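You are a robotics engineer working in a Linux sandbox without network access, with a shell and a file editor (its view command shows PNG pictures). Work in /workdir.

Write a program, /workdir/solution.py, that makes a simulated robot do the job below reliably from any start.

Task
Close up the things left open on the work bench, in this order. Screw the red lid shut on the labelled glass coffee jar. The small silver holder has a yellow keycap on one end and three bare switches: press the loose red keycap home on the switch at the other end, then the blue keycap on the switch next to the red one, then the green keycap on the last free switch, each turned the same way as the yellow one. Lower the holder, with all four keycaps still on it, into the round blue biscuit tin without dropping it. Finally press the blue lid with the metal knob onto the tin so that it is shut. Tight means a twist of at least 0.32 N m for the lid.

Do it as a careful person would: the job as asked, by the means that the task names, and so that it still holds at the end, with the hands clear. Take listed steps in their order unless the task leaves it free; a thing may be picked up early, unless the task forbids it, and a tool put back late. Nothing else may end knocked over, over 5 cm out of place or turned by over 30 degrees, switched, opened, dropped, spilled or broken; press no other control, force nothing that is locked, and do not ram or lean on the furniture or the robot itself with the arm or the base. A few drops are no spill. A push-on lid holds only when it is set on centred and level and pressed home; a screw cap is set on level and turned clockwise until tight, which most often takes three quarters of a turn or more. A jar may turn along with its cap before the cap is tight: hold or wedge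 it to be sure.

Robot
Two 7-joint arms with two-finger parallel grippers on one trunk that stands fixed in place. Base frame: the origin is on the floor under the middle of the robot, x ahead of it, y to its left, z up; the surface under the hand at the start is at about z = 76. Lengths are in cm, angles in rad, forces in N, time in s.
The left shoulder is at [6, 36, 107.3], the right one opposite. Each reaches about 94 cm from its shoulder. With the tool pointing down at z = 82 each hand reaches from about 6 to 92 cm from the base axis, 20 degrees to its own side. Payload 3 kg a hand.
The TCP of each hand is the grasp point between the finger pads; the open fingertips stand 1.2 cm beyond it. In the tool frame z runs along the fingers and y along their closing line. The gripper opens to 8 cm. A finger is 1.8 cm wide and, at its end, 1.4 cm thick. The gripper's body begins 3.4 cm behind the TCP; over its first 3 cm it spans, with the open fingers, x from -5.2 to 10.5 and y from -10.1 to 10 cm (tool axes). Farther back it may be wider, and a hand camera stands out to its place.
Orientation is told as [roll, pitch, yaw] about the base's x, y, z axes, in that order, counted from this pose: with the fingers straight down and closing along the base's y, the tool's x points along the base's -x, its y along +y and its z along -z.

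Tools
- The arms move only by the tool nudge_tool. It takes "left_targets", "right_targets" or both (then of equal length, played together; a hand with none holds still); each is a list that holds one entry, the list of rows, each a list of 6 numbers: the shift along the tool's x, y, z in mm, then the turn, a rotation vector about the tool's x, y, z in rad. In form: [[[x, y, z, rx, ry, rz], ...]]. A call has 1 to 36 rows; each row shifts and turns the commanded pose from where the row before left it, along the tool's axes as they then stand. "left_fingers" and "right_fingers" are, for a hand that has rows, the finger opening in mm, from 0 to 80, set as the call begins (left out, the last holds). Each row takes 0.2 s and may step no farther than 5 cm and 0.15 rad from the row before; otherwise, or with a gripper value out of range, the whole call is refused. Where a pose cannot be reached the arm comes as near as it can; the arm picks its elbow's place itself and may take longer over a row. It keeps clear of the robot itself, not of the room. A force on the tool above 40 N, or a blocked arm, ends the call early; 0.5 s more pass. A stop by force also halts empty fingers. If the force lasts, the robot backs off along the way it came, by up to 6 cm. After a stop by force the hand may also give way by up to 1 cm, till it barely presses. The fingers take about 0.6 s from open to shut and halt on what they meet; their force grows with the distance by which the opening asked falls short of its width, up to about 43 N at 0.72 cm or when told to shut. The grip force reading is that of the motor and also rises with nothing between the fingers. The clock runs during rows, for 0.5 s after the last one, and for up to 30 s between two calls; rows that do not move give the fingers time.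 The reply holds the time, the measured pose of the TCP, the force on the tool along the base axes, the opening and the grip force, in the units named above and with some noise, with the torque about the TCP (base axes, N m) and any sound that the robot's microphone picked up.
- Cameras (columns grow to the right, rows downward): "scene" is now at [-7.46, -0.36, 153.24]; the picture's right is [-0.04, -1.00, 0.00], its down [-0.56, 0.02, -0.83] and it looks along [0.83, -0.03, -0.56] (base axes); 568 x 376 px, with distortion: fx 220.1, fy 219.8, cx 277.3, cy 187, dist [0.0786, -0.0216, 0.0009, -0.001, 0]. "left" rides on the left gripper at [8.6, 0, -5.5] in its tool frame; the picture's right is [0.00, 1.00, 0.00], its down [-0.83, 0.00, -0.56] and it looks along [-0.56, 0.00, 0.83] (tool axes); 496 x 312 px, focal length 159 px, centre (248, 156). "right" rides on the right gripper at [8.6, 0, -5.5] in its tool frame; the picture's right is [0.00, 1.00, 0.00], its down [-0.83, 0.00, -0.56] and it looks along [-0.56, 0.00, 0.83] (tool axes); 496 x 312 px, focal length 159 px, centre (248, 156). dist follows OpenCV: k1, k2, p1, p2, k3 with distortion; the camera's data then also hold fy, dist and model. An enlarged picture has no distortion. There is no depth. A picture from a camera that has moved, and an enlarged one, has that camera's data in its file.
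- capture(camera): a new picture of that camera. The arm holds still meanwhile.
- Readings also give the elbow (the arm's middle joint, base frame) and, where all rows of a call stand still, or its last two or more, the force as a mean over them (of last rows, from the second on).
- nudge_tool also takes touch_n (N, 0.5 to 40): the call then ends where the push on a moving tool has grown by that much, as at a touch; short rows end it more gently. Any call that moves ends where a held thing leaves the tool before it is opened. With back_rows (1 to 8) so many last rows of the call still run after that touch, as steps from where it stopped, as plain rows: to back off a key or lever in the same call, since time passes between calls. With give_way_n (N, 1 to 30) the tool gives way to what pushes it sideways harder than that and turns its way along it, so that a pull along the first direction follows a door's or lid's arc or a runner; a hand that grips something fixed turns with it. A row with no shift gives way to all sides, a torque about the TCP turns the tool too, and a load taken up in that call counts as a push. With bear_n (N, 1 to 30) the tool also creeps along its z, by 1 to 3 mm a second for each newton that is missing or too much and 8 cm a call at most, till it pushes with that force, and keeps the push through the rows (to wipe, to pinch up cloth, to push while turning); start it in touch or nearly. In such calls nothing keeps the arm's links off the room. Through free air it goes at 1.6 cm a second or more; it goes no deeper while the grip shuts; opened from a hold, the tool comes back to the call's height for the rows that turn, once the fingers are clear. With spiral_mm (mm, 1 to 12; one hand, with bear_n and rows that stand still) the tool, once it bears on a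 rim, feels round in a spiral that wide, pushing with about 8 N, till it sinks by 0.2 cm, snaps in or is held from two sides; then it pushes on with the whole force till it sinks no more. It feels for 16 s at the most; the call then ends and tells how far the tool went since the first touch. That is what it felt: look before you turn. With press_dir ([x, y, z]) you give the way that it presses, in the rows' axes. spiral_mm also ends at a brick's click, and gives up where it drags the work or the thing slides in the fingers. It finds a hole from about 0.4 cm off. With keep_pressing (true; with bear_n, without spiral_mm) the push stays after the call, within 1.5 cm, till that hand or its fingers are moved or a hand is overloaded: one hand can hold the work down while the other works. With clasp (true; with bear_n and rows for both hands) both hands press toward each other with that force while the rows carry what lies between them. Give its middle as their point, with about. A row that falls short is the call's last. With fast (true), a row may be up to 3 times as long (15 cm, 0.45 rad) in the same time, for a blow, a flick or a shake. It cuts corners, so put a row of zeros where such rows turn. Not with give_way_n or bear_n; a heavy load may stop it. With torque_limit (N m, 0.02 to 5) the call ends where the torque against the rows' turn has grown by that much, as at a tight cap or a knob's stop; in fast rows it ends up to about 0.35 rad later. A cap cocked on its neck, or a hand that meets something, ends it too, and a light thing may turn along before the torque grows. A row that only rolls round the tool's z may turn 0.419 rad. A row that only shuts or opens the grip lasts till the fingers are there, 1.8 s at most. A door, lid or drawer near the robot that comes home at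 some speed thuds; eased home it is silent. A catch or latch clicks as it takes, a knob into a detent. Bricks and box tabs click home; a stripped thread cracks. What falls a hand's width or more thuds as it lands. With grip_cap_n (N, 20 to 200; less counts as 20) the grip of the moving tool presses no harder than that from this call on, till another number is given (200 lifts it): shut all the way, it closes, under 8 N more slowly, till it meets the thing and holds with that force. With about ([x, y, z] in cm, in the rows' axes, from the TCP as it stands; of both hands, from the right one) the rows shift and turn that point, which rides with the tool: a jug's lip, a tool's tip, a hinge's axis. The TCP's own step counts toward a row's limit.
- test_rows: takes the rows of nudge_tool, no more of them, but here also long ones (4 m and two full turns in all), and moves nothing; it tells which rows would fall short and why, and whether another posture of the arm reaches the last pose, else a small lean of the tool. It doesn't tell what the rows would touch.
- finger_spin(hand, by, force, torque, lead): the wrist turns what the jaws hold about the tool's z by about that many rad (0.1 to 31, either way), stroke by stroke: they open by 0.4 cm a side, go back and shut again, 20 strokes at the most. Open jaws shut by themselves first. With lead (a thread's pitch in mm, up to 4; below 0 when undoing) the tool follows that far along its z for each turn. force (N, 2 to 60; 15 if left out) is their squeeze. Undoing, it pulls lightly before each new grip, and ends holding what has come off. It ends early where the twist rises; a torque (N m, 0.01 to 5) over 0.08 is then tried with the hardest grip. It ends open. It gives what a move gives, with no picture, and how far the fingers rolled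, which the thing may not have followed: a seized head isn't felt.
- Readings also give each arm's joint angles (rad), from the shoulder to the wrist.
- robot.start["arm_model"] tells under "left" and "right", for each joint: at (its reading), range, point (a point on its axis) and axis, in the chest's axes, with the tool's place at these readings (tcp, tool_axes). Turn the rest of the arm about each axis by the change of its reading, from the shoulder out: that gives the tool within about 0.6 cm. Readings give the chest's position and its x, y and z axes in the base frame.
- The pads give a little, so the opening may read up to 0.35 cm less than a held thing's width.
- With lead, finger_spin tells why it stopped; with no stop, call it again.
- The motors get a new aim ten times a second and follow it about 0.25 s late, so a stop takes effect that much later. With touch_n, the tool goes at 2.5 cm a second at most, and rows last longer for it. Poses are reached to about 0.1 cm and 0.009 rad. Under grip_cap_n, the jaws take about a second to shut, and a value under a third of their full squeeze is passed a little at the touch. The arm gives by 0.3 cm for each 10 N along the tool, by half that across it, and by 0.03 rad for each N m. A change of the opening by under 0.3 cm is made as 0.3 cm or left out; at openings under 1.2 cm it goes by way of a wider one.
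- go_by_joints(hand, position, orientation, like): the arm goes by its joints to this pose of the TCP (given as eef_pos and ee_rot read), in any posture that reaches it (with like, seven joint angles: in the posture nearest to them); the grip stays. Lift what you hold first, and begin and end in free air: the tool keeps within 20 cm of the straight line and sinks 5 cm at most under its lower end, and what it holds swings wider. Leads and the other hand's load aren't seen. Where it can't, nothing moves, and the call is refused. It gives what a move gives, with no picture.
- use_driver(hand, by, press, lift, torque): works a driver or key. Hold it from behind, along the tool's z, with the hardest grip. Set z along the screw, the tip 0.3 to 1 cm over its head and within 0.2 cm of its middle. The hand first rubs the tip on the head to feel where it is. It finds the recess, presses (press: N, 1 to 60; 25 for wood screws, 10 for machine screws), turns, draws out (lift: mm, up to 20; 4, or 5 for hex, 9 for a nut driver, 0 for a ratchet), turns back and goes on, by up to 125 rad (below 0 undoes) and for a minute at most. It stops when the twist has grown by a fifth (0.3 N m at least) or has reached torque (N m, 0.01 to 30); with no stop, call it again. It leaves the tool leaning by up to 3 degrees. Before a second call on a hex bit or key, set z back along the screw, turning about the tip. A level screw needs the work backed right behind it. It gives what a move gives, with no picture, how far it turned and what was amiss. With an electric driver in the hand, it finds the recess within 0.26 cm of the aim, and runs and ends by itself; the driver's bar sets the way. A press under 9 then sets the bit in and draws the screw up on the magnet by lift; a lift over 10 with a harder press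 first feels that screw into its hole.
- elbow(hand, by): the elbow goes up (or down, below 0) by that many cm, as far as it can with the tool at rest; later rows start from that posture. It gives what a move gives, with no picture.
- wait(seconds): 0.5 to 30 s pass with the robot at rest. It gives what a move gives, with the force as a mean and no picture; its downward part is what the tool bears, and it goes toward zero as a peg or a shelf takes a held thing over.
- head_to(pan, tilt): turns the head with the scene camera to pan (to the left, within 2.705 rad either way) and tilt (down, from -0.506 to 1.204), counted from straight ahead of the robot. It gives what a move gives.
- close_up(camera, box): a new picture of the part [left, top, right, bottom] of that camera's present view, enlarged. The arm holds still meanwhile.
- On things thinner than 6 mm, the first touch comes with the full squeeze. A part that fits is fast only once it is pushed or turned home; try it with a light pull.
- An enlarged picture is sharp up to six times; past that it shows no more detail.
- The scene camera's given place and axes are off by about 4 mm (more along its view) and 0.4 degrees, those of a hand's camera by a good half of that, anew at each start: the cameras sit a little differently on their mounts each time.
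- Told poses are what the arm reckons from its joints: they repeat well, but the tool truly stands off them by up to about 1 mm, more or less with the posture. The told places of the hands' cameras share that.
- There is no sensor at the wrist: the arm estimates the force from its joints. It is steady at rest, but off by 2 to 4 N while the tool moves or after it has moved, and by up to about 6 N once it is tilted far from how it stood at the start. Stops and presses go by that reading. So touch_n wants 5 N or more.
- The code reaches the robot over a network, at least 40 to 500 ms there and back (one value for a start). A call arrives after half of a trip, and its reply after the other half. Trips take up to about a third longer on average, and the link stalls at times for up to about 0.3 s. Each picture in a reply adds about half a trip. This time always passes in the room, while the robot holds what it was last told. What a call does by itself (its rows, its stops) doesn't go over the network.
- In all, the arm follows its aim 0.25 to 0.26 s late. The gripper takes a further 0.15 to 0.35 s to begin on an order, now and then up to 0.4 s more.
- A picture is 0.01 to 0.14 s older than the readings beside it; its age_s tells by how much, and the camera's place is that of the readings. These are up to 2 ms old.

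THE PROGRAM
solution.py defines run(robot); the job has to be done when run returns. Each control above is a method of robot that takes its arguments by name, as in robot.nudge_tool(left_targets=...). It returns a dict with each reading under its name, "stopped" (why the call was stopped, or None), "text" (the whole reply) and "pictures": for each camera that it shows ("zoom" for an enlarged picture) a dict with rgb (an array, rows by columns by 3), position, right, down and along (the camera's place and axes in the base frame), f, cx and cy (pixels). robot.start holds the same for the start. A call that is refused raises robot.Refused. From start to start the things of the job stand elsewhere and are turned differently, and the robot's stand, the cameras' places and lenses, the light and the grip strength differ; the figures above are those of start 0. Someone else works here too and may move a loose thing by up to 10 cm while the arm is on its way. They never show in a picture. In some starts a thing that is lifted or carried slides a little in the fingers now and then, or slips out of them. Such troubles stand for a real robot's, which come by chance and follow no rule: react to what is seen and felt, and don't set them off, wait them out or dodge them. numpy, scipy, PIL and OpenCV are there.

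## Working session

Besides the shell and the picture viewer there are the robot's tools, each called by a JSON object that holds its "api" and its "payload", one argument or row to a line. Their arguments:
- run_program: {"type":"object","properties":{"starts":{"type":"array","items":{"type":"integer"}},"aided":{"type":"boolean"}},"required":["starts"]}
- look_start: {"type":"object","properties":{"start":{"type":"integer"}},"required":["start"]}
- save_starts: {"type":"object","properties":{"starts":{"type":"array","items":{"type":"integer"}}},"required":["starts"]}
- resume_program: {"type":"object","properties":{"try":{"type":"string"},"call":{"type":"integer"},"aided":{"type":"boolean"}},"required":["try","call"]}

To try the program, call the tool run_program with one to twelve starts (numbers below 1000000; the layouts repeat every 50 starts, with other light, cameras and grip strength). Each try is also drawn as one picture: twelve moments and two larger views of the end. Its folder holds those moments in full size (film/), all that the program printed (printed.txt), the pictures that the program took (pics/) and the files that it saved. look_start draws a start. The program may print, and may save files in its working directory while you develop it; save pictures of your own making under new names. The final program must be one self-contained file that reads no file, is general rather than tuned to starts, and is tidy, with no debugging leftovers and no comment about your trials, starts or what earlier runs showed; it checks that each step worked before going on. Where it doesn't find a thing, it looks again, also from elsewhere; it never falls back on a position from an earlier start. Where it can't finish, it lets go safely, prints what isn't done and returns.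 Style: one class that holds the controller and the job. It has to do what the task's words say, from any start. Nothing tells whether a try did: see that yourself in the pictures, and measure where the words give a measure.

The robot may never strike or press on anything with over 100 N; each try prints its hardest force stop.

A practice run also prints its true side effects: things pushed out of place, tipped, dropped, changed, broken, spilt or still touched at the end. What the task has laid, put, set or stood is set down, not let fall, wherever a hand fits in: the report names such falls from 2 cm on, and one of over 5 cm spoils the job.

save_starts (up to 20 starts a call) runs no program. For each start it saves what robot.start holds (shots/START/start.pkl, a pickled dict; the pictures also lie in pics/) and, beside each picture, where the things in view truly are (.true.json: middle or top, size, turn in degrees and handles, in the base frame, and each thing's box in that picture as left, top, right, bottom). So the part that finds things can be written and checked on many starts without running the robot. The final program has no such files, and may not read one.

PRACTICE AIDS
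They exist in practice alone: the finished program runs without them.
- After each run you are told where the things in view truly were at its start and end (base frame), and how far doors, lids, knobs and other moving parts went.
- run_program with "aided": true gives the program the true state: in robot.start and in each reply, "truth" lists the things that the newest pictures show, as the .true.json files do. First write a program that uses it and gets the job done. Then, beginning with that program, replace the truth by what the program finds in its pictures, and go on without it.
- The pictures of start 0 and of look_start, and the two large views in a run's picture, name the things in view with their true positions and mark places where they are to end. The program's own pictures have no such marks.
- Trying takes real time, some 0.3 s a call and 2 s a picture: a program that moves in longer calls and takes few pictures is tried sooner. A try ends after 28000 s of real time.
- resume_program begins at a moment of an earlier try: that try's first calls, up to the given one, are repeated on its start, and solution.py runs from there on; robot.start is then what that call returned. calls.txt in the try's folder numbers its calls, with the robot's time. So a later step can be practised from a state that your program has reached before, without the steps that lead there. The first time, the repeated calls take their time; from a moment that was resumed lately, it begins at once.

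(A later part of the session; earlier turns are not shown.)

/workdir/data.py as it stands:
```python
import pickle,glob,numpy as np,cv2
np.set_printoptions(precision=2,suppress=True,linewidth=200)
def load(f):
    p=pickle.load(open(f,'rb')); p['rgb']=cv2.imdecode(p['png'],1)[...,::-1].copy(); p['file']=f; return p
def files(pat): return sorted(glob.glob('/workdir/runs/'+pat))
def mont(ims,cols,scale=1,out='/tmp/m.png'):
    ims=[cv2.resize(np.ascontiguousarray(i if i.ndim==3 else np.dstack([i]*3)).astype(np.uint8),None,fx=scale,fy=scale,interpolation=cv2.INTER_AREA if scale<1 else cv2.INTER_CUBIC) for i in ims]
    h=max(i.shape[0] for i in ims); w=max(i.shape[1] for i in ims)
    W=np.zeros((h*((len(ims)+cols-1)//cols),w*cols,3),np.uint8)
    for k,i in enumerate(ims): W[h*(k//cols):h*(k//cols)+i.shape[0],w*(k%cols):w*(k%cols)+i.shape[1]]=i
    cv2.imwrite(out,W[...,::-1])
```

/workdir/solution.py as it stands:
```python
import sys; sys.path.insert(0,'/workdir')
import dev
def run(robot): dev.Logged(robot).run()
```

```bash
cd /workdir && python chk.py 056 | cut -c1-200; grep -nE "TROUBLE|leant|DRIFT|REFUSED|above|40 N" runs/056_*/log.txt | cut -c1-220
```

```text
056_start204 r -3.9/1.5/4 b -1.3/1.5/0 g 1.3/1.5/2 y 3.9/1.5/0 Htilt 0 Tz 0.05,-0.44,-0.12 snaps 4 presses 3 putback 3 other set()
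056_start212 r -3.9/1.5/0 b -1.2/1.5/0 g 1.4/1.5/-2 y 3.9/1.5/0 Htilt 0 Tz -0.04,-0.04 snaps 4 presses 3 putback 2 other set()
056_start213 r -4.0/1.5/0 b -1.3/1.5/0 g 1.3/1.5/0 y 3.9/1.5/0 Htilt 0 Tz -0.43,0.08 snaps 4 presses 3 putback 2 other set()
056_start214 r -3.9/1.5/0 b -1.3/1.5/0 g 1.3/1.5/0 y 4.0/1.5/0 Htilt 0 Tz -0.03,-0.05 snaps 4 presses 3 putback 1 other set() 
    slide 239 travel<pack_holder<_run_code [-1.5   0.15  0.7 ] -> [-1.37 -0.13  0.72] tilt 0->0 g 4.17
056_start215 r -3.9/1.5/-2 b -1.3/1.5/0 g 1.3/1.5/-2 y 3.9/1.5/0 Htilt 0 Tz -0.28,-0.52 snaps 4 presses 3 putback 8 other set()
056_start216 r -3.8/1.5/0 b -1.2/1.5/0 g 1.3/1.5/0 y 3.9/1.5/0 Htilt 0 Tz -0.31,-0.3 snaps 4 presses 3 putback 1 other set()
056_start217 r -4.0/1.5/0 b -1.4/1.5/0 g 1.2/1.5/0 y 3.8/1.5/0 Htilt 0 Tz 0.18,0.07 snaps 4 presses 3 putback 3 other set()
056_start218 r -3.8/1.5/2 b -1.3/1.5/2 g 1.4/1.5/0 y 3.9/1.5/0 Htilt 0 Tz 0.19,0.03 snaps 4 presses 3 putback 1 other set()
056_start219 r -3.9/1.5/0 b -1.3/1.5/0 g 1.3/1.5/0 y 3.8/1.5/0 Htilt 0 Tz -0.4,-0.05 snaps 4 presses 3 putback 7 other set()
056_start220 r -4.0/1.5/-2 b -1.3/1.5/0 g 1.3/1.5/0 y 3.9/1.5/0 Htilt 0 Tz -0.36,-0.26 snaps 4 presses 3 putback 2 other set()
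056_start221 r -3.8/1.5/2 b -1.2/1.5/0 g 1.3/1.5/0 y 3.9/1.5/0 Htilt 0 Tz -0.51,-0.27 snaps 4 presses 3 putback 3 other set()
056_start222 r -3.8/1.5/0 b -1.3/1.5/0 g 1.3/1.5/0 y 4.0/1.5/0 Htilt 0 Tz -0.03,0.05 snaps 4 presses 3 putback 6 other set()
runs/056_start215/log.txt:340:233 459.5 l set_fingers<pinch_keycap<take [69.13 -4.9  77.25 -1.56  0.    0.  ] F [-0.8, 0.4, 2.1] Tz -0.04 g 1.68 7.0  ['stopped in row 1 (left hand): the force on the tool passed its limit
runs/056_start215/log.txt:415:277 523.7 r set_fingers<pinch_keycap<take [69.18 -4.93 77.38 -1.03 -0.    0.  ] F [-0.8, 0.7, 1.8] Tz -0.04 g 1.61 6.3  ['stopped in row 1 (right hand): the force on the tool passed its limi
runs/056_start215/log.txt:503:328 592.2 l set_fingers<pinch_keycap<take [69.22 -5.29 77.3  -2.07 -0.    0.  ] F [-1.4, 0.9, 2.6] Tz -0.07 g 1.66 5.4  ['stopped in row 1 (left hand): the force on the tool passed its limit
runs/056_start215/log.txt:577:DRIFT holder [72.8, -19.4, 78.2] 120.0 -> [73.2, -19.4, 77.4] 121.0 tilt 0
runs/056_start216/log.txt:211:TROUBLE Trouble('the left hand did not get where it was sent') 
runs/056_start216/log.txt:479:DRIFT holder [68.4, -25.4, 78.2] 105.0 -> [68.8, -25.3, 77.4] 105.0 tilt 0
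runs/056_start217/log.txt:365:244 488.1 r set_fingers<pinch_keycap<take [75.6  -6.81 77.34  3.68  0.    0.  ] F [2.5, -0.5, 0.2] Tz 0.09 g 1.67 5.3  ['stopped in row 1 (right hand): the force on the tool passed its limit
runs/056_start217/log.txt:430:DRIFT holder [78.4, -25.3, 78.2] 105.0 -> [78.8, -25.2, 77.4] 105.0 tilt 0
runs/056_start218/log.txt:280:TROUBLE Trouble('no way to move the green keycap to a better place') 
runs/056_start221/log.txt:419:DRIFT holder [78.5, -25.5, 78.1] 104.0 -> [78.9, -25.5, 77.4] 104.0 tilt 0
```

```bash
cd /workdir && cp job.py solution.py && wc -l job.py && sed -n 195,225p runs/056_start216/log.txt | cut -c1-260; echo ------; sed -n 265,295p runs/056_start218/log.txt | cut -c1-260
```

```text
1668 job.py
      blob red 3.5
      locate Q 0.88 [64.05 10.   76.    0.33  0.    0.  ]
      locate Q 0.69 [64.05 10.02 76.    0.33  0.    0.  ]
      read_letter [0.97 0.45 0.38 0.44]
      ERR left red keycap [-0.15 -0.  ] yaw -0.002 tilt 0 seen 0.0 76.0 [76.0, 76.9]
137 315.1 l take<fetch<fit_keycap [64.    9.98 81.69  0.34 -0.01 -0.  ] F [0.5, -0.3, -1.3] Tz 0.06 g 2.85 0.0  
138 317.7 l lower<take<fetch [64.07  9.99 77.53  0.34 -0.01 -0.  ] F [0.1, -0.3, 1.5] Tz -0.05 g 2.85 0.0  
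139 318.5 l settle<take<fetch [64.06  9.97 77.53  0.33  0.    0.  ] F [-0.1, -0.6, 1.3] Tz -0.08 g 2.85 0.1  
140 319.7 l set_fingers<pinch_keycap<take [64.07  9.98 77.52  0.33  0.    0.  ] F [0.0, -0.5, 1.1] Tz -0.08 g 1.95 0.0  
141 321.7 l pinch_keycap<take<fetch [64.03  9.94 77.23  0.33  0.    0.  ] F [-3.4, 1.1, 9.8] Tz 0.04 g 1.98 0.8  
142 322.7 l pinch_keycap<take<fetch [64.04  9.92 77.23  0.33  0.    0.  ] F [-0.3, -0.4, 3.8] Tz 0.03 g 1.95 0.0  
143 324.3 l set_fingers<pinch_keycap<take [64.04  9.92 77.23  0.33  0.    0.  ] F [-0.4, 0.0, 4.0] Tz 0.02 g 1.63 11.0  
144 325.9 l pinch_keycap<take<fetch [64.02  9.96 77.65  0.33  0.    0.  ] F [0.2, -0.3, -0.3] Tz -0.1 g 1.63 10.7  
145 close_up left heldred keycap
      INHAND red keycap q 1.00 [-0.03 -0.   -0.09] roll 0.079 ('true', array([-0.05,  0.02,  0.65]), 4)
146 328.2 l travel<hover_over_switch<lay_on_switch [65.72  8.81 80.01 -0.25 -0.    0.  ] F [0.8, -0.9, -1.1] Tz -0.07 g 1.47 4.4 ([65.5, 8.9, 78.6], 7) ['stopped in row 9 (left hand): the held thing left the tool; the commanded pose is now the measured one']
TROUBLE Trouble('the left hand did not get where it was sent') 
PRINT trouble: the left hand did not get where it was sent
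147 330.6 l travel<set_down<recover [64.04 10.   77.76  0.33 -0.   -0.  ] F [0.7, -1.0, 2.3] Tz -0.07 g 1.47 4.9 ([63.8, 10.0, 76.5], 0) 
148 332.2 l lower<set_down<recover [64.09 10.03 77.58  0.33 -0.   -0.  ] F [0.7, -0.4, 1.0] Tz -0.04 g 1.54 7.4 ([63.8, 10.0, 76.5], 0) ['stopped in row 3 (left hand): the force on the tool changed by as much as was asked; the commanded pose now li']
149 333.8 l set_fingers<open_hand<let_go [64.09 10.02 77.58  0.33 -0.   -0.  ] F [0.8, -0.6, 0.5] Tz -0.03 g 2.82 0.1  
150 335.4 l let_go<set_down<recover [64.   10.   81.56  0.33 -0.   -0.  ] F [0.8, -1.0, -0.2] Tz 0.0 g 2.82 0.1  
151 337.2 l set_fingers<recover<_run_code [64.01 10.   81.56  0.33 -0.   -0.  ] F [0.8, -0.9, -0.3] Tz 0.0 g 4.03 0.1  
152 339.8 l recover<_run_code<_run_module_as_main [64.03 10.03 97.98  0.33 -0.   -0.  ] F [1.4, -0.4, -0.3] Tz -0.14 g 4.03 0.0  
153 343.2 l travel<overview<look_around [ 50.19  43.29 106.01  -0.     0.01   0.  ] F [0.7, -0.9, 1.3] Tz 0.09 g 4.03 0.1  
154 capture left survey
155 348.8 l travel<overview<look_around [ 50.18  43.32 105.99  -2.7   -0.    -0.  ] F [0.3, -1.0, 0.7] Tz -0.16 g 4.03 0.1  
156 capture left survey
157 350.3 l raise_elbow<travel<overview [ 50.17  43.3  105.96  -2.7   -0.    -0.  ] F [0.4, -0.5, 0.6] Tz -0.15 g 4.03 0.1  ['left hand out of reach, approached as far as the arm can: row 1']
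158 352.9 l travel<overview<look_around [ 52.19  20.37 100.03  -2.89  -0.     0.  ] F [0.5, -2.0, 0.7] Tz -0.04 g 4.03 0.1  
159 capture left survey
------
      locate Q 0.78 [69.13 -2.48 76.    4.76  0.    0.  ]
      blob yellow 4.4
      ERR left holder [0.13 0.02] yaw -0.006 tilt 0 seen 0.0 76.0 [76.0, 77.9]
184 375.6 l take<fetch<relocate [69.   -0.32 85.02 -1.52 -0.26  0.  ] F [0.2, -1.7, -0.3] Tz 0.08 g 6.39 0.1  
185 379.4 l lower<take<fetch [69.02 -0.29 78.06 -1.52 -0.26  0.  ] F [1.1, -1.0, 0.5] Tz 0.17 g 6.39 0.2  
186 380.3 l settle<take<fetch [69.03 -0.27 77.99 -1.52 -0.26  0.  ] F [1.0, -0.9, 0.7] Tz 0.14 g 6.39 0.0  
187 382.5 l set_fingers<take<fetch [69.04 -0.28 77.99 -1.52 -0.26  0.  ] F [1.2, -0.7, 0.8] Tz 0.14 g 4.19 31.9  
188 384.6 l travel<set_down<relocate [74.88  2.61 78.47 -1.51 -0.26  0.  ] F [0.4, -1.9, -2.0] Tz 0.07 g 4.19 31.9 ([74.9, 0.4, 77.5], 0) 
189 386.6 l lower<set_down<relocate [74.91  2.62 77.99 -1.51 -0.26  0.  ] F [1.7, -1.1, -2.3] Tz 0.26 g 4.19 32.7 ([75.0, 0.5, 77.0], 0) ['stopped in row 6 (left hand): the force on the tool changed by as much as was asked; the commanded pose now li']
190 388.1 l set_fingers<open_hand<let_go [74.91  2.6  77.99 -1.51 -0.26  0.  ] F [1.5, -1.1, -0.2] Tz 0.26 g 6.35 0.0  
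191 389.7 l let_go<set_down<relocate [74.86  2.6  82.01 -1.51 -0.26  0.  ] F [0.1, -0.8, -1.4] Tz -0.12 g 6.35 0.2  
192 close_up left holder
      locate Q 0.62 [75.15  0.41 76.    4.77  0.    0.  ]
      blob yellow 4.4
      ERR left holder [0.15 0.01] yaw 0.001 tilt 0 seen 0.0 76.0 [76.0, 77.9]
TROUBLE Trouble('no way to move the green keycap to a better place') 
PRINT trouble: no way to move the green keycap to a better place
193 421.5 l set_fingers<recover<_run_code [74.87  2.61 82.   -1.51 -0.26  0.  ] F [0.3, -0.9, -1.3] Tz -0.13 g 7.56 0.0  
194 424.6 l recover<_run_code<_run_module_as_main [74.85  2.56 98.06 -1.51 -0.    0.  ] F [0.6, -2.6, 0.4] Tz 0.01 g 7.56 0.0  
195 428.4 l travel<overview<look_around [ 50.26  43.34 106.08   0.     0.    -0.  ] F [0.4, -0.5, -0.8] Tz 0.07 g 7.56 0.1  
196 capture left survey
197 434.1 l travel<overview<look_around [ 50.26  43.31 106.09  -2.7    0.01  -0.  ] F [0.0, -1.1, 0.3] Tz 0.19 g 7.56 0.1  
198 capture left survey
199 436.9 l travel<overview<look_around [ 52.22  20.33 100.09  -2.9    0.     0.  ] F [-0.3, -0.7, 0.5] Tz 0.12 g 7.56 0.0  
200 capture left survey
201 440.6 l travel<overview<look_around [ 52.24  20.35 100.05  -1.45   0.     0.  ] F [1.2, -0.8, 1.1] Tz -0.04 g 7.56 0.0  
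202 capture left survey
203 444.3 l travel<overview<look_around [ 52.24  20.35 100.05  -0.    -0.     0.  ] F [1.3, -1.0, 0.5] Tz 0.19 g 7.56 0.0  
204 capture left survey
205 448.0 l travel<overview<look_around [ 52.27  20.29 100.07   1.45  -0.01   0.  ] F [-0.4, -1.1, 0.6] Tz 0.07 g 7.56 0.0  
206 capture left survey
```

```bash
cd /workdir && sed -n 1,520p job.py
```

```text
"""Screw the coffee jar shut, fit three keycaps, pack their holder into the tin and shut the tin.

Lengths are in cm and angles in rad, in the base frame.
A pose of a hand is [x, y, z, yaw, pitch, roll]; a positive pitch raises the camera's side.
A place of a thing is [x, y, z of its underside, yaw].
A grip is a hand's pose on a thing: (shift along its x, height over its underside, yaw, pitch).
"""
import re
from contextlib import contextmanager, suppress
from itertools import combinations, product, takewhile

import cv2
import numpy as np
from scipy import ndimage
from scipy.optimize import least_squares
from scipy.spatial import ConvexHull
from scipy.spatial.transform import Rotation

PI = np.pi
HANDS = ('left', 'right')
SIDE = {'left': 1, 'right': -1}
OTHER = {'left': 'right', 'right': 'left'}
DOWN = np.diag([-1.0, 1.0, -1.0])
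UP = np.array([0, 0, 1.0, 0, 0, 0])
TURN = np.array([0, 0, 0, 1.0, 0, 0])

# The robot.
TIP = 1.2                           # fingertips beyond the TCP
WRIST_BACK, WRIST_OUT = 20.7, 8.8   # the wrist, behind the TCP and off the tool's axis
STRETCH = 69.5                      # most that is asked between shoulder and wrist
TWIST = (-3.4, 2.0)                 # used range of the last joint
PARKING = {hand: np.array([33, 56 * SIDE[hand], 108, 0, 0, 0]) for hand in HANDS}
SIDE_POSTURE = np.array([0.34, 0.46, -0.19, 2.0, -2.46, 0.91, -0.34])

# The things.
TABLE = 76.0
NOWHERE = np.array([0, 0, TABLE, 0])    # a place at which a thing is in nobody's way
CAPS = ('red keycap', 'blue keycap', 'green keycap')
SWITCH = {'red keycap': -3.9, 'blue keycap': -1.3, 'green keycap': 1.3, 'yellow keycap': 3.9}
CAP_SEAT, CAP_HEIGHT = 2.0, 0.95    # a fitted keycap's underside over the holder's; its height
SWITCH_TOP, DECK = 1.92, 1.6        # heights on the holder
ON_SIDE = 1.81                      # the tilt of a keycap that lies on one of its sloping sides
TIPPING = (-0.3, 0.8)               # the hand's pitches between which it tips such a keycap over
SKEWS = (0, 0.18, -0.18, 0.35, -0.35)   # how far off square the fingers may meet a keycap
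LEANS = (0, -0.4, 0.6)              # the hand's pitches at a keycap; leaning, it reaches farther
HOLDER_TURNS = np.arange(-3, 4) * PI / 6    # by how much the holder may be turned when it is moved
JAR_RIM, JAR_WAIST, LID_SEAT = 16.3, 6.3, 14.35
THREAD = 1.5 * PI                   # the red lid's turn on the jar from set on to tight
TIN_FLOOR, TIN_RIM, TIN_SEAT, KNOB_TOP = 0.4, 8.5, 7.05, 3.35
CLUTTER_HEIGHT, OVER_ALL = 4.0, 20.0
# Upright cylinders that enclose each thing: (shift along its x, radius, height).
BULK = {'jar': [(0, 4.0, 13.0), (0, 3.3, 16.8)],
        'red lid': [(0, 3.3, 2.6)],
        'tin': [(0, 9.8, TIN_RIM)],
        'blue lid': [(0, 10.1, 1.8), (0, 1.1, 3.4)],
        'holder': [(x, 2.6, 2.95) for x in (-4.4, -2.2, 0, 2.2, 4.4)],
        **{cap: [(0, 1.15, 1.0)] for cap in CAPS}}
# How each thing is taken: finger opening in mm, least and most gap when held, height to look from.
HANDLING = {'jar': (80, 5.4, 6.8, 7.0), 'red lid': (80, 6.0, 6.8, 8.0),
            'blue lid': (46, 1.7, 2.3, 8.0), 'holder': (64, 3.8, 4.45, 7.0),
            **{cap: (28, 0.9, 2.5, 4.5) for cap in CAPS}}

# The grid of the map of the bench.
MAP_X, MAP_Y, CELL = (25.0, 105.0), (-60.0, 80.0), 0.5


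class Trouble(Exception):
    """A step did not go as planned."""


def wrap(angle):
    return (angle + PI) % (2 * PI) - PI


def heading(yaw):
    return np.array([np.cos(yaw), np.sin(yaw), 0.0])


def tool_axes(pose):
    return Rotation.from_euler('ZXY', [pose[3], pose[5], pose[4]]).as_matrix() @ DOWN


def pose_on(place, grip):
    shift, height, yaw, pitch = grip
    return np.r_[place[:3] + shift * heading(place[3]) + [0, 0, height], place[3] + yaw, pitch, 0]


def low_grip(shift, gap, yaw, pitch):
    """The grip that leaves a gap between the fingertips and the level of the thing's underside."""
    return shift, gap + TIP * np.cos(pitch) + 0.9 * np.sin(abs(pitch)), yaw, pitch


def squared(name, grip):
    """The grip that results: a keycap or the holder turns square to the fingers as they shut."""
    shift, height, yaw, pitch = grip
    return shift, height, round(2 * yaw / PI) * PI / 2 if name in (*CAPS, 'holder') else yaw, pitch


def ring(radius, z, count=16):
    angles = np.arange(count) * 2 * PI / count
    return np.c_[radius * np.cos(angles), radius * np.sin(angles), np.full(count, float(z))]


def between(start, end, step, turn):
    """Evenly spaced poses from after start up to end."""
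    change = end - start
    count = max(1, np.linalg.norm(change[:3]) / step, np.linalg.norm(change[3:]) / turn)
    count = int(np.ceil(count - 1e-6))
    return [start + change * (i + 1) / count for i in range(count)]


def hand_points(opening):
    """Points on the hand's outline in the tool frame, at a finger opening in mm."""
    half = opening / 20
    fingers = product((-0.9, 0.9), (-1, 1), ((0, TIP), (1.4, TIP), (2.0, -1.0), (2.7, -3.4)))
    points = [(x, side * (half + out), z) for x, side, (out, z) in fingers]
    for y in np.linspace(-10.2, 10.2, 13):
        thick = 3.2 - 0.9 * (y / 10.2) ** 2
        points += [(side * x, y, z) for side in (-1, 1)
                   for x, z in ((1.8, -3.4), (thick, -5.0), (thick, -10.0))]
    points += product([-5.2], (-1.8, 0, 1.8), (-4.4, -9.0))
    points += [(x, y, z) for y in (-1.2, 1.2)
               for x, z in ((9.0, -4.6), (7.2, -6.0), (11.0, -6.6), (5.0, -8.0))]
    return np.vstack([points, ring(5.3, -11.0), ring(5.3, -15.0)])


# The wrist housing, which swings about the tool's axis as the elbow drifts:
# outward from the shoulder, toward the other arm, and toward the fingers.
WRIST_POINTS = np.array([(5.3 * np.sin(a) - WRIST_OUT) * heading(swing) + inward * heading(swing + PI / 2)
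                         + [WRIST_OUT, 0, 5.3 * np.cos(a)] for swing in (-0.3, 0.1, 0.5)
                         for a in np.linspace(-1.4, 1.4, 5) for inward in np.linspace(-5.5, 12, 5)])


# A view is a dict: the camera's eye, axes, f and centre, and the picture's tone, which is the
# logarithm of its white-balanced colours, or NaN where the hand or its load is in the way.

GREY_OVER_WOOD = np.array([-0.15, 0.0, 0.28])
FINGER_PROFILE = ((-0.05, 1.3), (1.5, 1.3), (2.1, -1), (-0.05, -1.3), (3, -3.6), (0.3, -3.6))
FINE = 0.25     # the grid on which things are searched for


def block(length, width, *heights):
    return np.array(list(product((-length / 2, length / 2), (-width / 2, width / 2), heights)))


def drum(radius, *heights):
    return np.vstack([ring(radius, z, 48) for z in heights])


def patch(x, y):
    return np.array(list(product(np.arange(x[0], x[1] + 0.01, FINE), np.arange(y[0], y[1] + 0.01, FINE))))


def disc(radius, hole=0.0):
    points = patch((-radius, radius), (-radius, radius))
    return points[abs(np.hypot(*points.T) - (radius + hole) / 2) <= (radius - hole) / 2]


def band(radius):
    return disc(radius + 0.3, radius - 0.3)


def hue(cap):
    return cap.split()[0]


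KEYCAP = np.vstack([block(1.725, 1.725, 0, 0.05), block(1.24, 1.24, 1.01)])
RED_LID = np.vstack([drum(3.25, 0), drum(3.19, 2.49)])
SWITCH_BODY = block(1.135, 1.135, 1.65, 1.95)
# The convex parts whose outlines give a thing's place, each with its colour.
OUTLINES = {'red lid': [(RED_LID, 'red')],
            'jar': [(drum(3.11, 15.7), 'dark')],
            'shut jar': [(RED_LID + [0, 0, 14.07], 'red')],
            'tin': [(drum(9.87, 0, 8.41), '-wood')],
            'blue lid': [(drum(9.97, 0, 1.47), 'blue'),
                         (np.vstack([drum(0.99, 3.16), drum(0.86, 3.35)]), 'grey')],
            'holder': [(np.vstack([block(11.56, 4.09, 0), block(11.72, 4.08, 1.2, 1.6)]), '-wood')],
            **{cap: [(KEYCAP, hue(cap))] for cap in SWITCH}}
# How each thing is looked at: the height and the radius of the part shown, and the least quality of a fit.
SIGHT = {'red lid': (1.3, 5.0, 0.5), 'jar': (15.7, 5.0, 0.36), 'tin': (8.5, 12.0, 0.33),
         'blue lid': (2.0, 11.0, 0.33), 'holder': (2.0, 7.5, 0.44), **{cap: (0.6, 2.2, 0.45) for cap in CAPS}}
# How each thing looks from above: (colour, height, where around its middle, weight).
LOOKS = {'red lid': [('red', 1.3, disc(3.0), 1), ('-red', 1.3, band(4.6), 4), ('wood', 0, band(4.8), 1)],
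         'jar': [('coffee', 10.6, disc(3.4), 2), ('-coffee', 10.6, band(4.8), 2),
                 ('wood', 0, band(5.0), 2), ('dull', 1, disc(3.4), 0.7)],
         'shut jar': [('red', 15.4, disc(3.0), 2), ('-red', 15.4, band(4.6), 4)],
         'tin': [('grey', 8.5, disc(9), 2), ('-grey', 8.5, band(10.8), 2),
                 ('-wood', 0, disc(9.3, 7), 1), ('wood', 0, band(11.5), 0.5)],
         'blue lid': [('blue', 1.2, disc(9.5, 2.5), 2), ('-blue', 1.2, band(11.3), 2)],
         'holder': [('grey', 1.3, np.vstack([patch((-5.5, 5.5), y) for y in ((1.1, 1.6), (-1.6, -1.1))]), 1),
                    ('yellow', 2.5, disc(0.5) + [3.9, 0], 1),
                    ('wood', 0.8, np.vstack([side * patch(x, y) for side in (-1, 1) for x, y in
                                             (((-6, 6), (3.2, 3.5)), ((7.2, 7.5), (-2, 2)))]), 2)],
         **{cap: [(hue(cap), 0.5, disc(0.6), 1), ('-' + hue(cap), 0.5, band(1.7), 4), ('wood', 0, band(2.2), 1)]
            for cap in CAPS},
         **{'raised ' + cap: [(hue(cap), 2.4, disc(0.6), 1), ('-' + hue(cap), 2.4, band(1.7), 4)] for cap in CAPS}}
# The strokes of the keycaps' letters, in mm from the middle of the cap, upright along its y.
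LETTERS = {'red keycap': [(-3.1, 3.1), (-1.7, -1.9), (0, 3.1), (1.7, -1.9), (3.1, 3.1)],
           'blue keycap': [(-2.7, -2.6), (0, 3.9), (2.7, -2.6), (1.8, -0.5), (-1.8, -0.5)],
           'green keycap': [(2.1, 2.7), (1.4, 3.5), (0, 3.8), (-1.5, 3.5), (-2.2, 2.3), (-1.5, 1.2), (1.6, 0.2),
                            (2.3, -1), (1.6, -2.2), (0, -2.5), (-1.6, -2.2), (-2.4, -1.3)],
           'yellow keycap': [(-2.2, 3.6), (0.4, 3.6), (1.9, 2.8), (2.5, 0.5), (1.9, -1.8), (0.4, -2.6),
                             (-2.2, -2.6), (-2.2, 3.6)]}


def camera_axes(picture):
    return np.array([picture[key] for key in ('right', 'down', 'along')]).T


def pixels(view, points):
    local = (points - view['eye']) @ view['axes']
    return view['centre'] + view['f'] * local[..., :2] / np.maximum(local[..., 2:], 0.05)


def sample(view, at):
    return cv2.remap(view['tone'], at.astype(np.float32), None, cv2.INTER_LINEAR, borderValue=(np.nan,) * 4)


def grid(x, y, z, cell):
    xs, ys = np.meshgrid(np.arange(*x, cell), np.arange(*y, cell), indexing='ij')
    return np.dstack([xs, ys, np.full(xs.shape, z)])


def blur(image, sigma):
    seen = np.isfinite(image)
    total = cv2.GaussianBlur(np.where(seen, image, 0).astype(np.float32), (0, 0), sigma)
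    weight = cv2.GaussianBlur(seen.astype(np.float32), (0, 0), sigma)
    return np.where(seen, total / np.maximum(weight, 1e-6), np.nan)


def large_parts(mask, least):
    labels, _ = ndimage.label(mask)
    return mask & (np.bincount(labels.ravel())[labels] >= least)


def ramp(value, none, full):
    return np.clip((value - none) / (full - none), 0, 1)


def colour(tone, name):
    """How far each pixel has the named colour, from 0 to 1; a leading minus asks the opposite."""
    if name[0] == '-':
        return 1 - colour(tone, name[1:])
    r, g, b = np.moveaxis(tone, -1, 0)
    return {'wood': lambda: ramp(np.hypot(r - g + GREY_OVER_WOOD[0], b - g + GREY_OVER_WOOD[2]), 0.22, 0.1),
            'grey': lambda: ramp(np.hypot(r - g, b - g), 0.24, 0.1),
            'red': lambda: ramp(np.minimum(r - g, r + b - 2 * g), 0.0, 0.5),
            'green': lambda: ramp(g - np.maximum(r, b), 0.03, 0.35),
            'blue': lambda: ramp(np.minimum(b - g, b - r), 0.05, 0.3),
            'yellow': lambda: ramp(np.minimum(r, g) - b, 0.4, 0.8),
            'dark': lambda: -(r + g + b) / 2.1,
            'dull': lambda: (np.maximum(colour(tone, '-wood'), ramp(g, -0.5, -1.0))
                             * ramp(np.hypot(r - g, b - g), 0.6, 0.4)),
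            'coffee': lambda: (np.maximum(0.6 * colour(tone, 'grey'), ramp(g, -0.4, -0.9))
                               * ramp(np.hypot(r - g, b - g), 0.5, 0.35))}[name]()


def colour_cast(views):
    """The tone that grey has in these views, from the wood that fills most of them."""
    plane = grid((45, 85), (-30, 50), TABLE, 1)
    tones = np.vstack([sample(view, pixels(view, plane)).reshape(-1, 3) for view in views])
    tones = tones[np.isfinite(tones[:, 0])]
    chroma = tones - tones[:, 1:2]
    for spread in (np.inf, 0.2, 0.1, 0.1):
        usual = np.median(chroma, axis=0)
        close = np.linalg.norm(chroma - usual, axis=1) < spread
        tones, chroma = tones[close], chroma[close]
    return (np.median(tones, axis=0) + GREY_OVER_WOOD).astype(np.float32)


def corrected(view, error):
    """The view with its camera shifted (cm) and turned (twentieths of a rad) in its own axes."""
    turn = Rotation.from_rotvec(error[3:] / 20).as_matrix()
    return {**view, 'eye': view['eye'] + view['axes'] @ error[:3], 'axes': view['axes'] @ turn}


def grain(view, plane, cell, sigma):
    """The wood's grain in a view with its slope, and how each of the camera's six errors shifts it."""
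    tone, rays = sample(view, pixels(view, plane)), plane - view['eye']
    wood = (colour(tone, 'wood') > 0.5) & (np.linalg.norm(rays, axis=2) < -1.6 * rays[..., 2])
    wood = cv2.morphologyEx(wood.astype(np.uint8), cv2.MORPH_CLOSE, np.ones((3, 3)))
    light = np.where(cv2.erode(wood, np.ones((5, 5))), tone.mean(axis=2), np.nan)
    pattern = blur(light, sigma / cell) - blur(light, 3 * sigma / cell)
    pattern /= np.sqrt(blur(pattern ** 2, 2 / cell) + 1e-5)
    pattern = np.dstack([pattern, *np.gradient(pattern, cell)])[::2, ::2].reshape(-1, 3)
    rays, shifts = rays[::2, ::2].reshape(-1, 3), []
    for step in 0.01 * np.eye(6):
        moved = corrected(view, step)
        turned = rays @ view['axes'] @ moved['axes'].T
        shift = moved['eye'] + turned * (TABLE - moved['eye'][2]) / turned[:, 2:] - view['eye'] - rays
        shifts.append(shift[:, :2] / 0.01)
    return pattern, np.dstack(shifts)


def mount_error(views):
    """The correction of a hand's camera under which all its views agree on the wood's grain."""
    plane, error, prior = grid((36, 96), (-45, 65), TABLE, 0.2), np.zeros(6), 1500 * np.eye(6)
    for sigma in (0.7, 0.7, 0.4, 0.4, *[0.2] * 8):
        grains = [grain(corrected(view, error), plane, 0.2, sigma) for view in views]
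        rows = []
        for (first, first_shift), (second, second_shift) in combinations(grains, 2):
            both = np.isfinite(first + second).all(axis=1)
            slope, shift = (first + second)[both, 1:, None] / 2, first_shift[both] - second_shift[both]
            rows.append(np.c_[(first - second)[both, 0], (slope * shift).sum(axis=1)])
        rows = np.vstack(rows)
        weighted = (rows[:, 1:] / (1 + (rows[:, :1] / 0.7) ** 2)).T
        error += 1.6 * np.linalg.solve(weighted @ rows[:, 1:] + prior, weighted @ rows[:, 0] - prior @ error)
    return error


def colour_map(views, name, plane):
    """The sum and the weight of a colour on a level plane, over the views that look down on it."""
    total = weight = most = 0
    for view in views:
        rays = plane - view['eye']
        value = colour(sample(view, pixels(view, plane)), name)
        trust = np.isfinite(value) * ramp(rays[..., 2] ** 2 / (rays ** 2).sum(axis=2), 0.12, 0.37)
        total, weight = total + trust * np.nan_to_num(value), weight + trust
        most = np.fmax(most, np.where(trust > 0, value, 0))
    if name[0] == '-' or name == 'wood':
        total = (total + most * weight) / 2     # a background may be hidden in some views
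    return total.astype(np.float32), weight.astype(np.float32)


def search(views, look, allowed, yaws=(0.0,)):
    """The score and the place of the best match of a look among the allowed cells of the map."""
    maps = [colour_map(views, name, grid(MAP_X, MAP_Y, TABLE + height, FINE)) for name, height, _, _ in look]
    scores = np.repeat([allowed], len(yaws), axis=0).astype(np.float32)
    for score, yaw in zip(scores, yaws):
        for (total, weight), (_, _, points, power) in zip(maps, look):
            cells = np.round(points @ [heading(yaw)[:2], heading(yaw + PI / 2)[:2]] / FINE).astype(int)
            half = abs(cells).max()
            kernel = np.zeros((2 * half + 1,) * 2, np.float32)
            np.add.at(kernel, tuple((cells + half).T), 1 / len(cells))
            total, weight = (cv2.filter2D(layer, -1, kernel, borderType=cv2.BORDER_CONSTANT)
                             for layer in (total, weight))
            score *= np.maximum(0, total / np.maximum(weight, 0.3)) ** power
    turn, *cell = np.unravel_index(scores.argmax(), scores.shape)
    return scores.max(), np.r_[grid(MAP_X, MAP_Y, TABLE, FINE)[tuple(cell)], yaws[turn]]


def placed(points, pose):
    return pose[:3] + points @ Rotation.from_euler('ZXY', [pose[3], pose[5], pose[4]]).as_matrix().T


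def edge_points(view, points, name, reach, count=64):
    """Spots round a convex body's outline and where, within reach of each, its colour ends.

    Gives the spots as blends of the points, their outward normals (scaled to turn pixels into cm),
    the edges found, and how many spots were in sight.
    """
    at = pixels(view, points)
    order = ConvexHull(at).vertices
    order = np.r_[order, order[0]]
    length = np.r_[0, np.cumsum(np.linalg.norm(np.diff(at[order], axis=0), axis=1))]
    along = np.interp((np.arange(count) + 0.5) / count * length[-1], length, np.arange(len(order)))
    first, second, part = order[along.astype(int)], order[along.astype(int) + 1], along[:, None] % 1
    blend = np.eye(len(points))[first] * (1 - part) + np.eye(len(points))[second] * part
    normal = (at[second] - at[first]) @ [[0, -1], [1, 0]]
    normal /= np.linalg.norm(normal, axis=1, keepdims=True)
    scale = view['f'] / max((points.mean(axis=0) - view['eye']) @ view['axes'][:, 2], 1.0)
    width = np.ceil(reach * scale) + 3
    steps = np.arange(-width, width + 0.1, 0.5)
    start = pixels(view, blend @ points)
    profile = colour(sample(view, start[:, None] + steps[:, None] * normal[:, None]), name)
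    drop = -6.25 * ndimage.gaussian_filter1d(profile, 2.5, axis=1, order=1, mode='nearest', truncate=2.5)
    seen = np.isfinite(drop[:, len(steps) // 2])
    drop = np.nan_to_num(drop) * (1 - 0.3 * (steps / width) ** 2)
    edges = start + steps[drop.argmax(axis=1), None] * normal
    good = seen & (drop.max(axis=1) > 0.25)
    return blend[good], normal[good] / scale, edges[good], seen.sum()


def fit_outline(view, parts, start, free, reach):
    """Fit the free values of a body's pose to its outline.

    Gives the share of the outline in sight that then lies on an edge, and the pose.
    """
    pose, free = np.array(start, float), list(free)

    def misses(values):
        trial = pose.copy()
        trial[free] = values
        return [((pixels(view, blend @ placed(points, trial)) - edge) * normal).sum(axis=1)
                for (points, _), (blend, normal, edge, _) in zip(parts, edges)]

    for width in reach * np.array([1, 0.5, 0.25, 0.25]):
        edges = [edge_points(view, placed(points, pose), name, width) for points, name in parts]
        pose[free] = least_squares(lambda values: np.r_[(*misses(values), 0.02 * (values - pose[free]))],
                                   pose[free], loss='cauchy', f_scale=max(width / 4, 0.02), max_nfev=20).x
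    limit = max(0.05, 1.2 * np.linalg.norm(placed(parts[0][0], pose).mean(axis=0) - view['eye']) / view['f'])
    hits = sum((abs(miss) < limit).sum() for miss in misses(pose[free]))
    return hits / max(sum(seen for *_, seen in edges), 24 * len(parts)), pose


def locate(view, parts, place, turns=None):
    """The best (quality, pose) of a standing body near a place; with turns, its yaw is found too."""
    best, free = (0.0, np.r_[place, 0, 0]), (0, 1) if turns is None else (0, 1, 3)
    for shift, turn in product([np.zeros(3), *ring(0.7, 0, 6)], turns or [0]):
        fit = fit_outline(view, parts, np.r_[place[:3] + shift, place[3] + turn, 0, 0], free, 0.5)
        best = max(best, fit, key=lambda fit: fit[0])
        if best[0] > 0.8:
            break
    return fit_outline(view, parts, best[1], free, 0.25)


def toppled_keycap(tilt):
    """A keycap's corners when it is tipped about its y and lies on the table."""
    points = Rotation.from_euler('y', tilt).apply(KEYCAP)
    return points - [0, 0, points[:, 2].min()]


def blob(view, name, centre, radius):
    """The area and the middle of the largest patch of a colour on a level disc."""
    plane = grid((-radius, radius), (-radius, radius), 0, 0.1)
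    found = colour(sample(view, pixels(view, plane + centre)), name) > 0.5
    labels, count = ndimage.label(found & (np.linalg.norm(plane, axis=2) < radius))
    if not count:
        return 0.0, centre
    largest = labels == 1 + np.bincount(labels.ravel())[1:].argmax()
    return 0.01 * largest.sum(), centre + plane[largest].mean(axis=0)


def read_letter(view, cap, pose, leeway=0.25):
    """How well a keycap's letter matches, for each quarter turn that the pose may be off by."""
    cell = 0.025
    strokes = np.zeros((37, 37), np.uint8)
    points = np.round(8 * (18 + 0.1 * np.array(LETTERS[cap])[:, ::-1] / cell)).astype(np.int32)
    cv2.polylines(strokes, [points], False, 255, 4, cv2.LINE_AA, 3)
    strokes = cv2.GaussianBlur(strokes.astype(np.float32), (0, 0), 1.0)
    top = grid((-0.6, 0.61), (-0.6, 0.61), 1.005, cell)
    shift = np.linalg.norm(top[18:-18, 18:-18, :2], axis=2)
    scores = []
    for turn in range(4):
        tone = sample(view, pixels(view, placed(top, pose + turn * PI / 2 * TURN)))
        white = np.nan_to_num(tone.min(axis=2) - tone.max(axis=2))
        scores.append((cv2.matchTemplate(white, strokes, cv2.TM_CCOEFF_NORMED) - (shift / leeway) ** 2).max())
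    return np.array(scores)


class BenchJob:
    """Controller and job."""

    def __init__(self, robot):
        self.robot = robot
        self.state = dict(robot.start)
        model, chest = robot.start['arm_model'], np.array(robot.start['chest position'])
        self.shoulder = {hand: chest + model[hand]['point'][0] for hand in HANDS}
        self.aim = {hand: self.measured(hand) for hand in HANDS}
        self.opening = dict.fromkeys(HANDS, 80)
        self.held = dict.fromkeys(HANDS)        # (name, grip, where it was taken from)
        self.parked = dict.fromkeys(HANDS, False)
        self.bracing = None                     # the hand that lies sideways at the jar
        self.places = {}                        # where each free-standing thing is
        self.fitted = []                        # keycaps pressed home so far
        self.lid_on = False
        self.tilt = dict.fromkeys(BULK, 0.0)    # of a keycap that has toppled; None if it lies anyhow
        self.packed = False
        self.snapped = False                    # whether the push fit at hand has been heard to go home
        self.blocked = []                       # (hand, pose) at which an arm has met something
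        self.overviews = 0
        self.pinched_at = 0.0                   # the held keycap's offset along the tool's x
        self.lid_turn = 0.0                     # how far the red lid has been turned clockwise
        self.jar_moved = np.zeros(4)            # by the robot
        self.legend_turn = 0.0                  # of the yellow keycap on the holder
        self.clutter = self.table_edge = np.full((2, 2), 99.0)      # distance maps
        self.cast = {hand: np.zeros(3, np.float32) for hand in HANDS}
        self.mount_error = {hand: np.zeros(6) for hand in HANDS}
        self.mount = {}                         # each camera's place and axes in its tool's frame
        for hand in HANDS:
            picture, axes = robot.start['pictures'][hand], tool_axes(self.aim[hand])
            self.mount[hand] = axes.T @ (picture['position'] - self.aim[hand][:3]), axes.T @ camera_axes(picture)

    # ---------------------------------------------------------------- arms

    def call(self, name, **arguments):
        reply = getattr(self.robot, name)(**arguments)
        self.state.update(reply)
        heard = ' '.join(line for line in reply['text'].splitlines() if line.startswith('heard'))
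        for sound in re.findall('snap|click|pop', heard):
            self.snapped = sound != 'pop'
        return reply

    def gap(self, hand):
        return self.state[hand + '_finger_gap']

    def azimuth(self, hand, point):
        return np.arctan2(point[1] - self.shoulder[hand][1], point[0] - self.shoulder[hand][0])

    def unwound(self, hand, pose):
        """The same pose, with its yaw counted as the last joint has to reach it."""
        pose = np.array(pose, float)
        middle = self.azimuth(hand, pose) + SIDE[hand] * np.mean(TWIST)
        pose[3] = middle + wrap(pose[3] - middle)
        return pose

    def measured(self, hand):
        turned = Rotation.from_euler('xyz', self.state[hand + '_ee_rot'])
        yaw, roll, pitch = turned.as_euler('ZXY')
        return self.unwound(hand, [*self.state[hand + '_eef_pos'], yaw, pitch, roll])

    def error(self, hand):
        error = self.aim[hand] - self.measured(hand)
        error[3:] = wrap(error[3:])
        return error

    def follow(self, hand, path, step=4.0, turn=0.13, rest=0, fingers=None, **options):
        """Go straight through the poses of the path; False if the robot stopped the move."""
        if fingers is not None:
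            self.opening[hand] = fingers
            options[hand + '_fingers'] = fingers
        self.parked[hand] = False
        rows, now = [], self.aim[hand].copy()
        for goal in path:
            goal = self.unwound(hand, goal)
            if np.abs(goal - now).max() < 1e-6:
                continue
            for pose in between(now, goal, step, turn):
                axes = tool_axes(now)
                twist = Rotation.from_matrix(axes.T @ tool_axes(pose)).as_rotvec()
```

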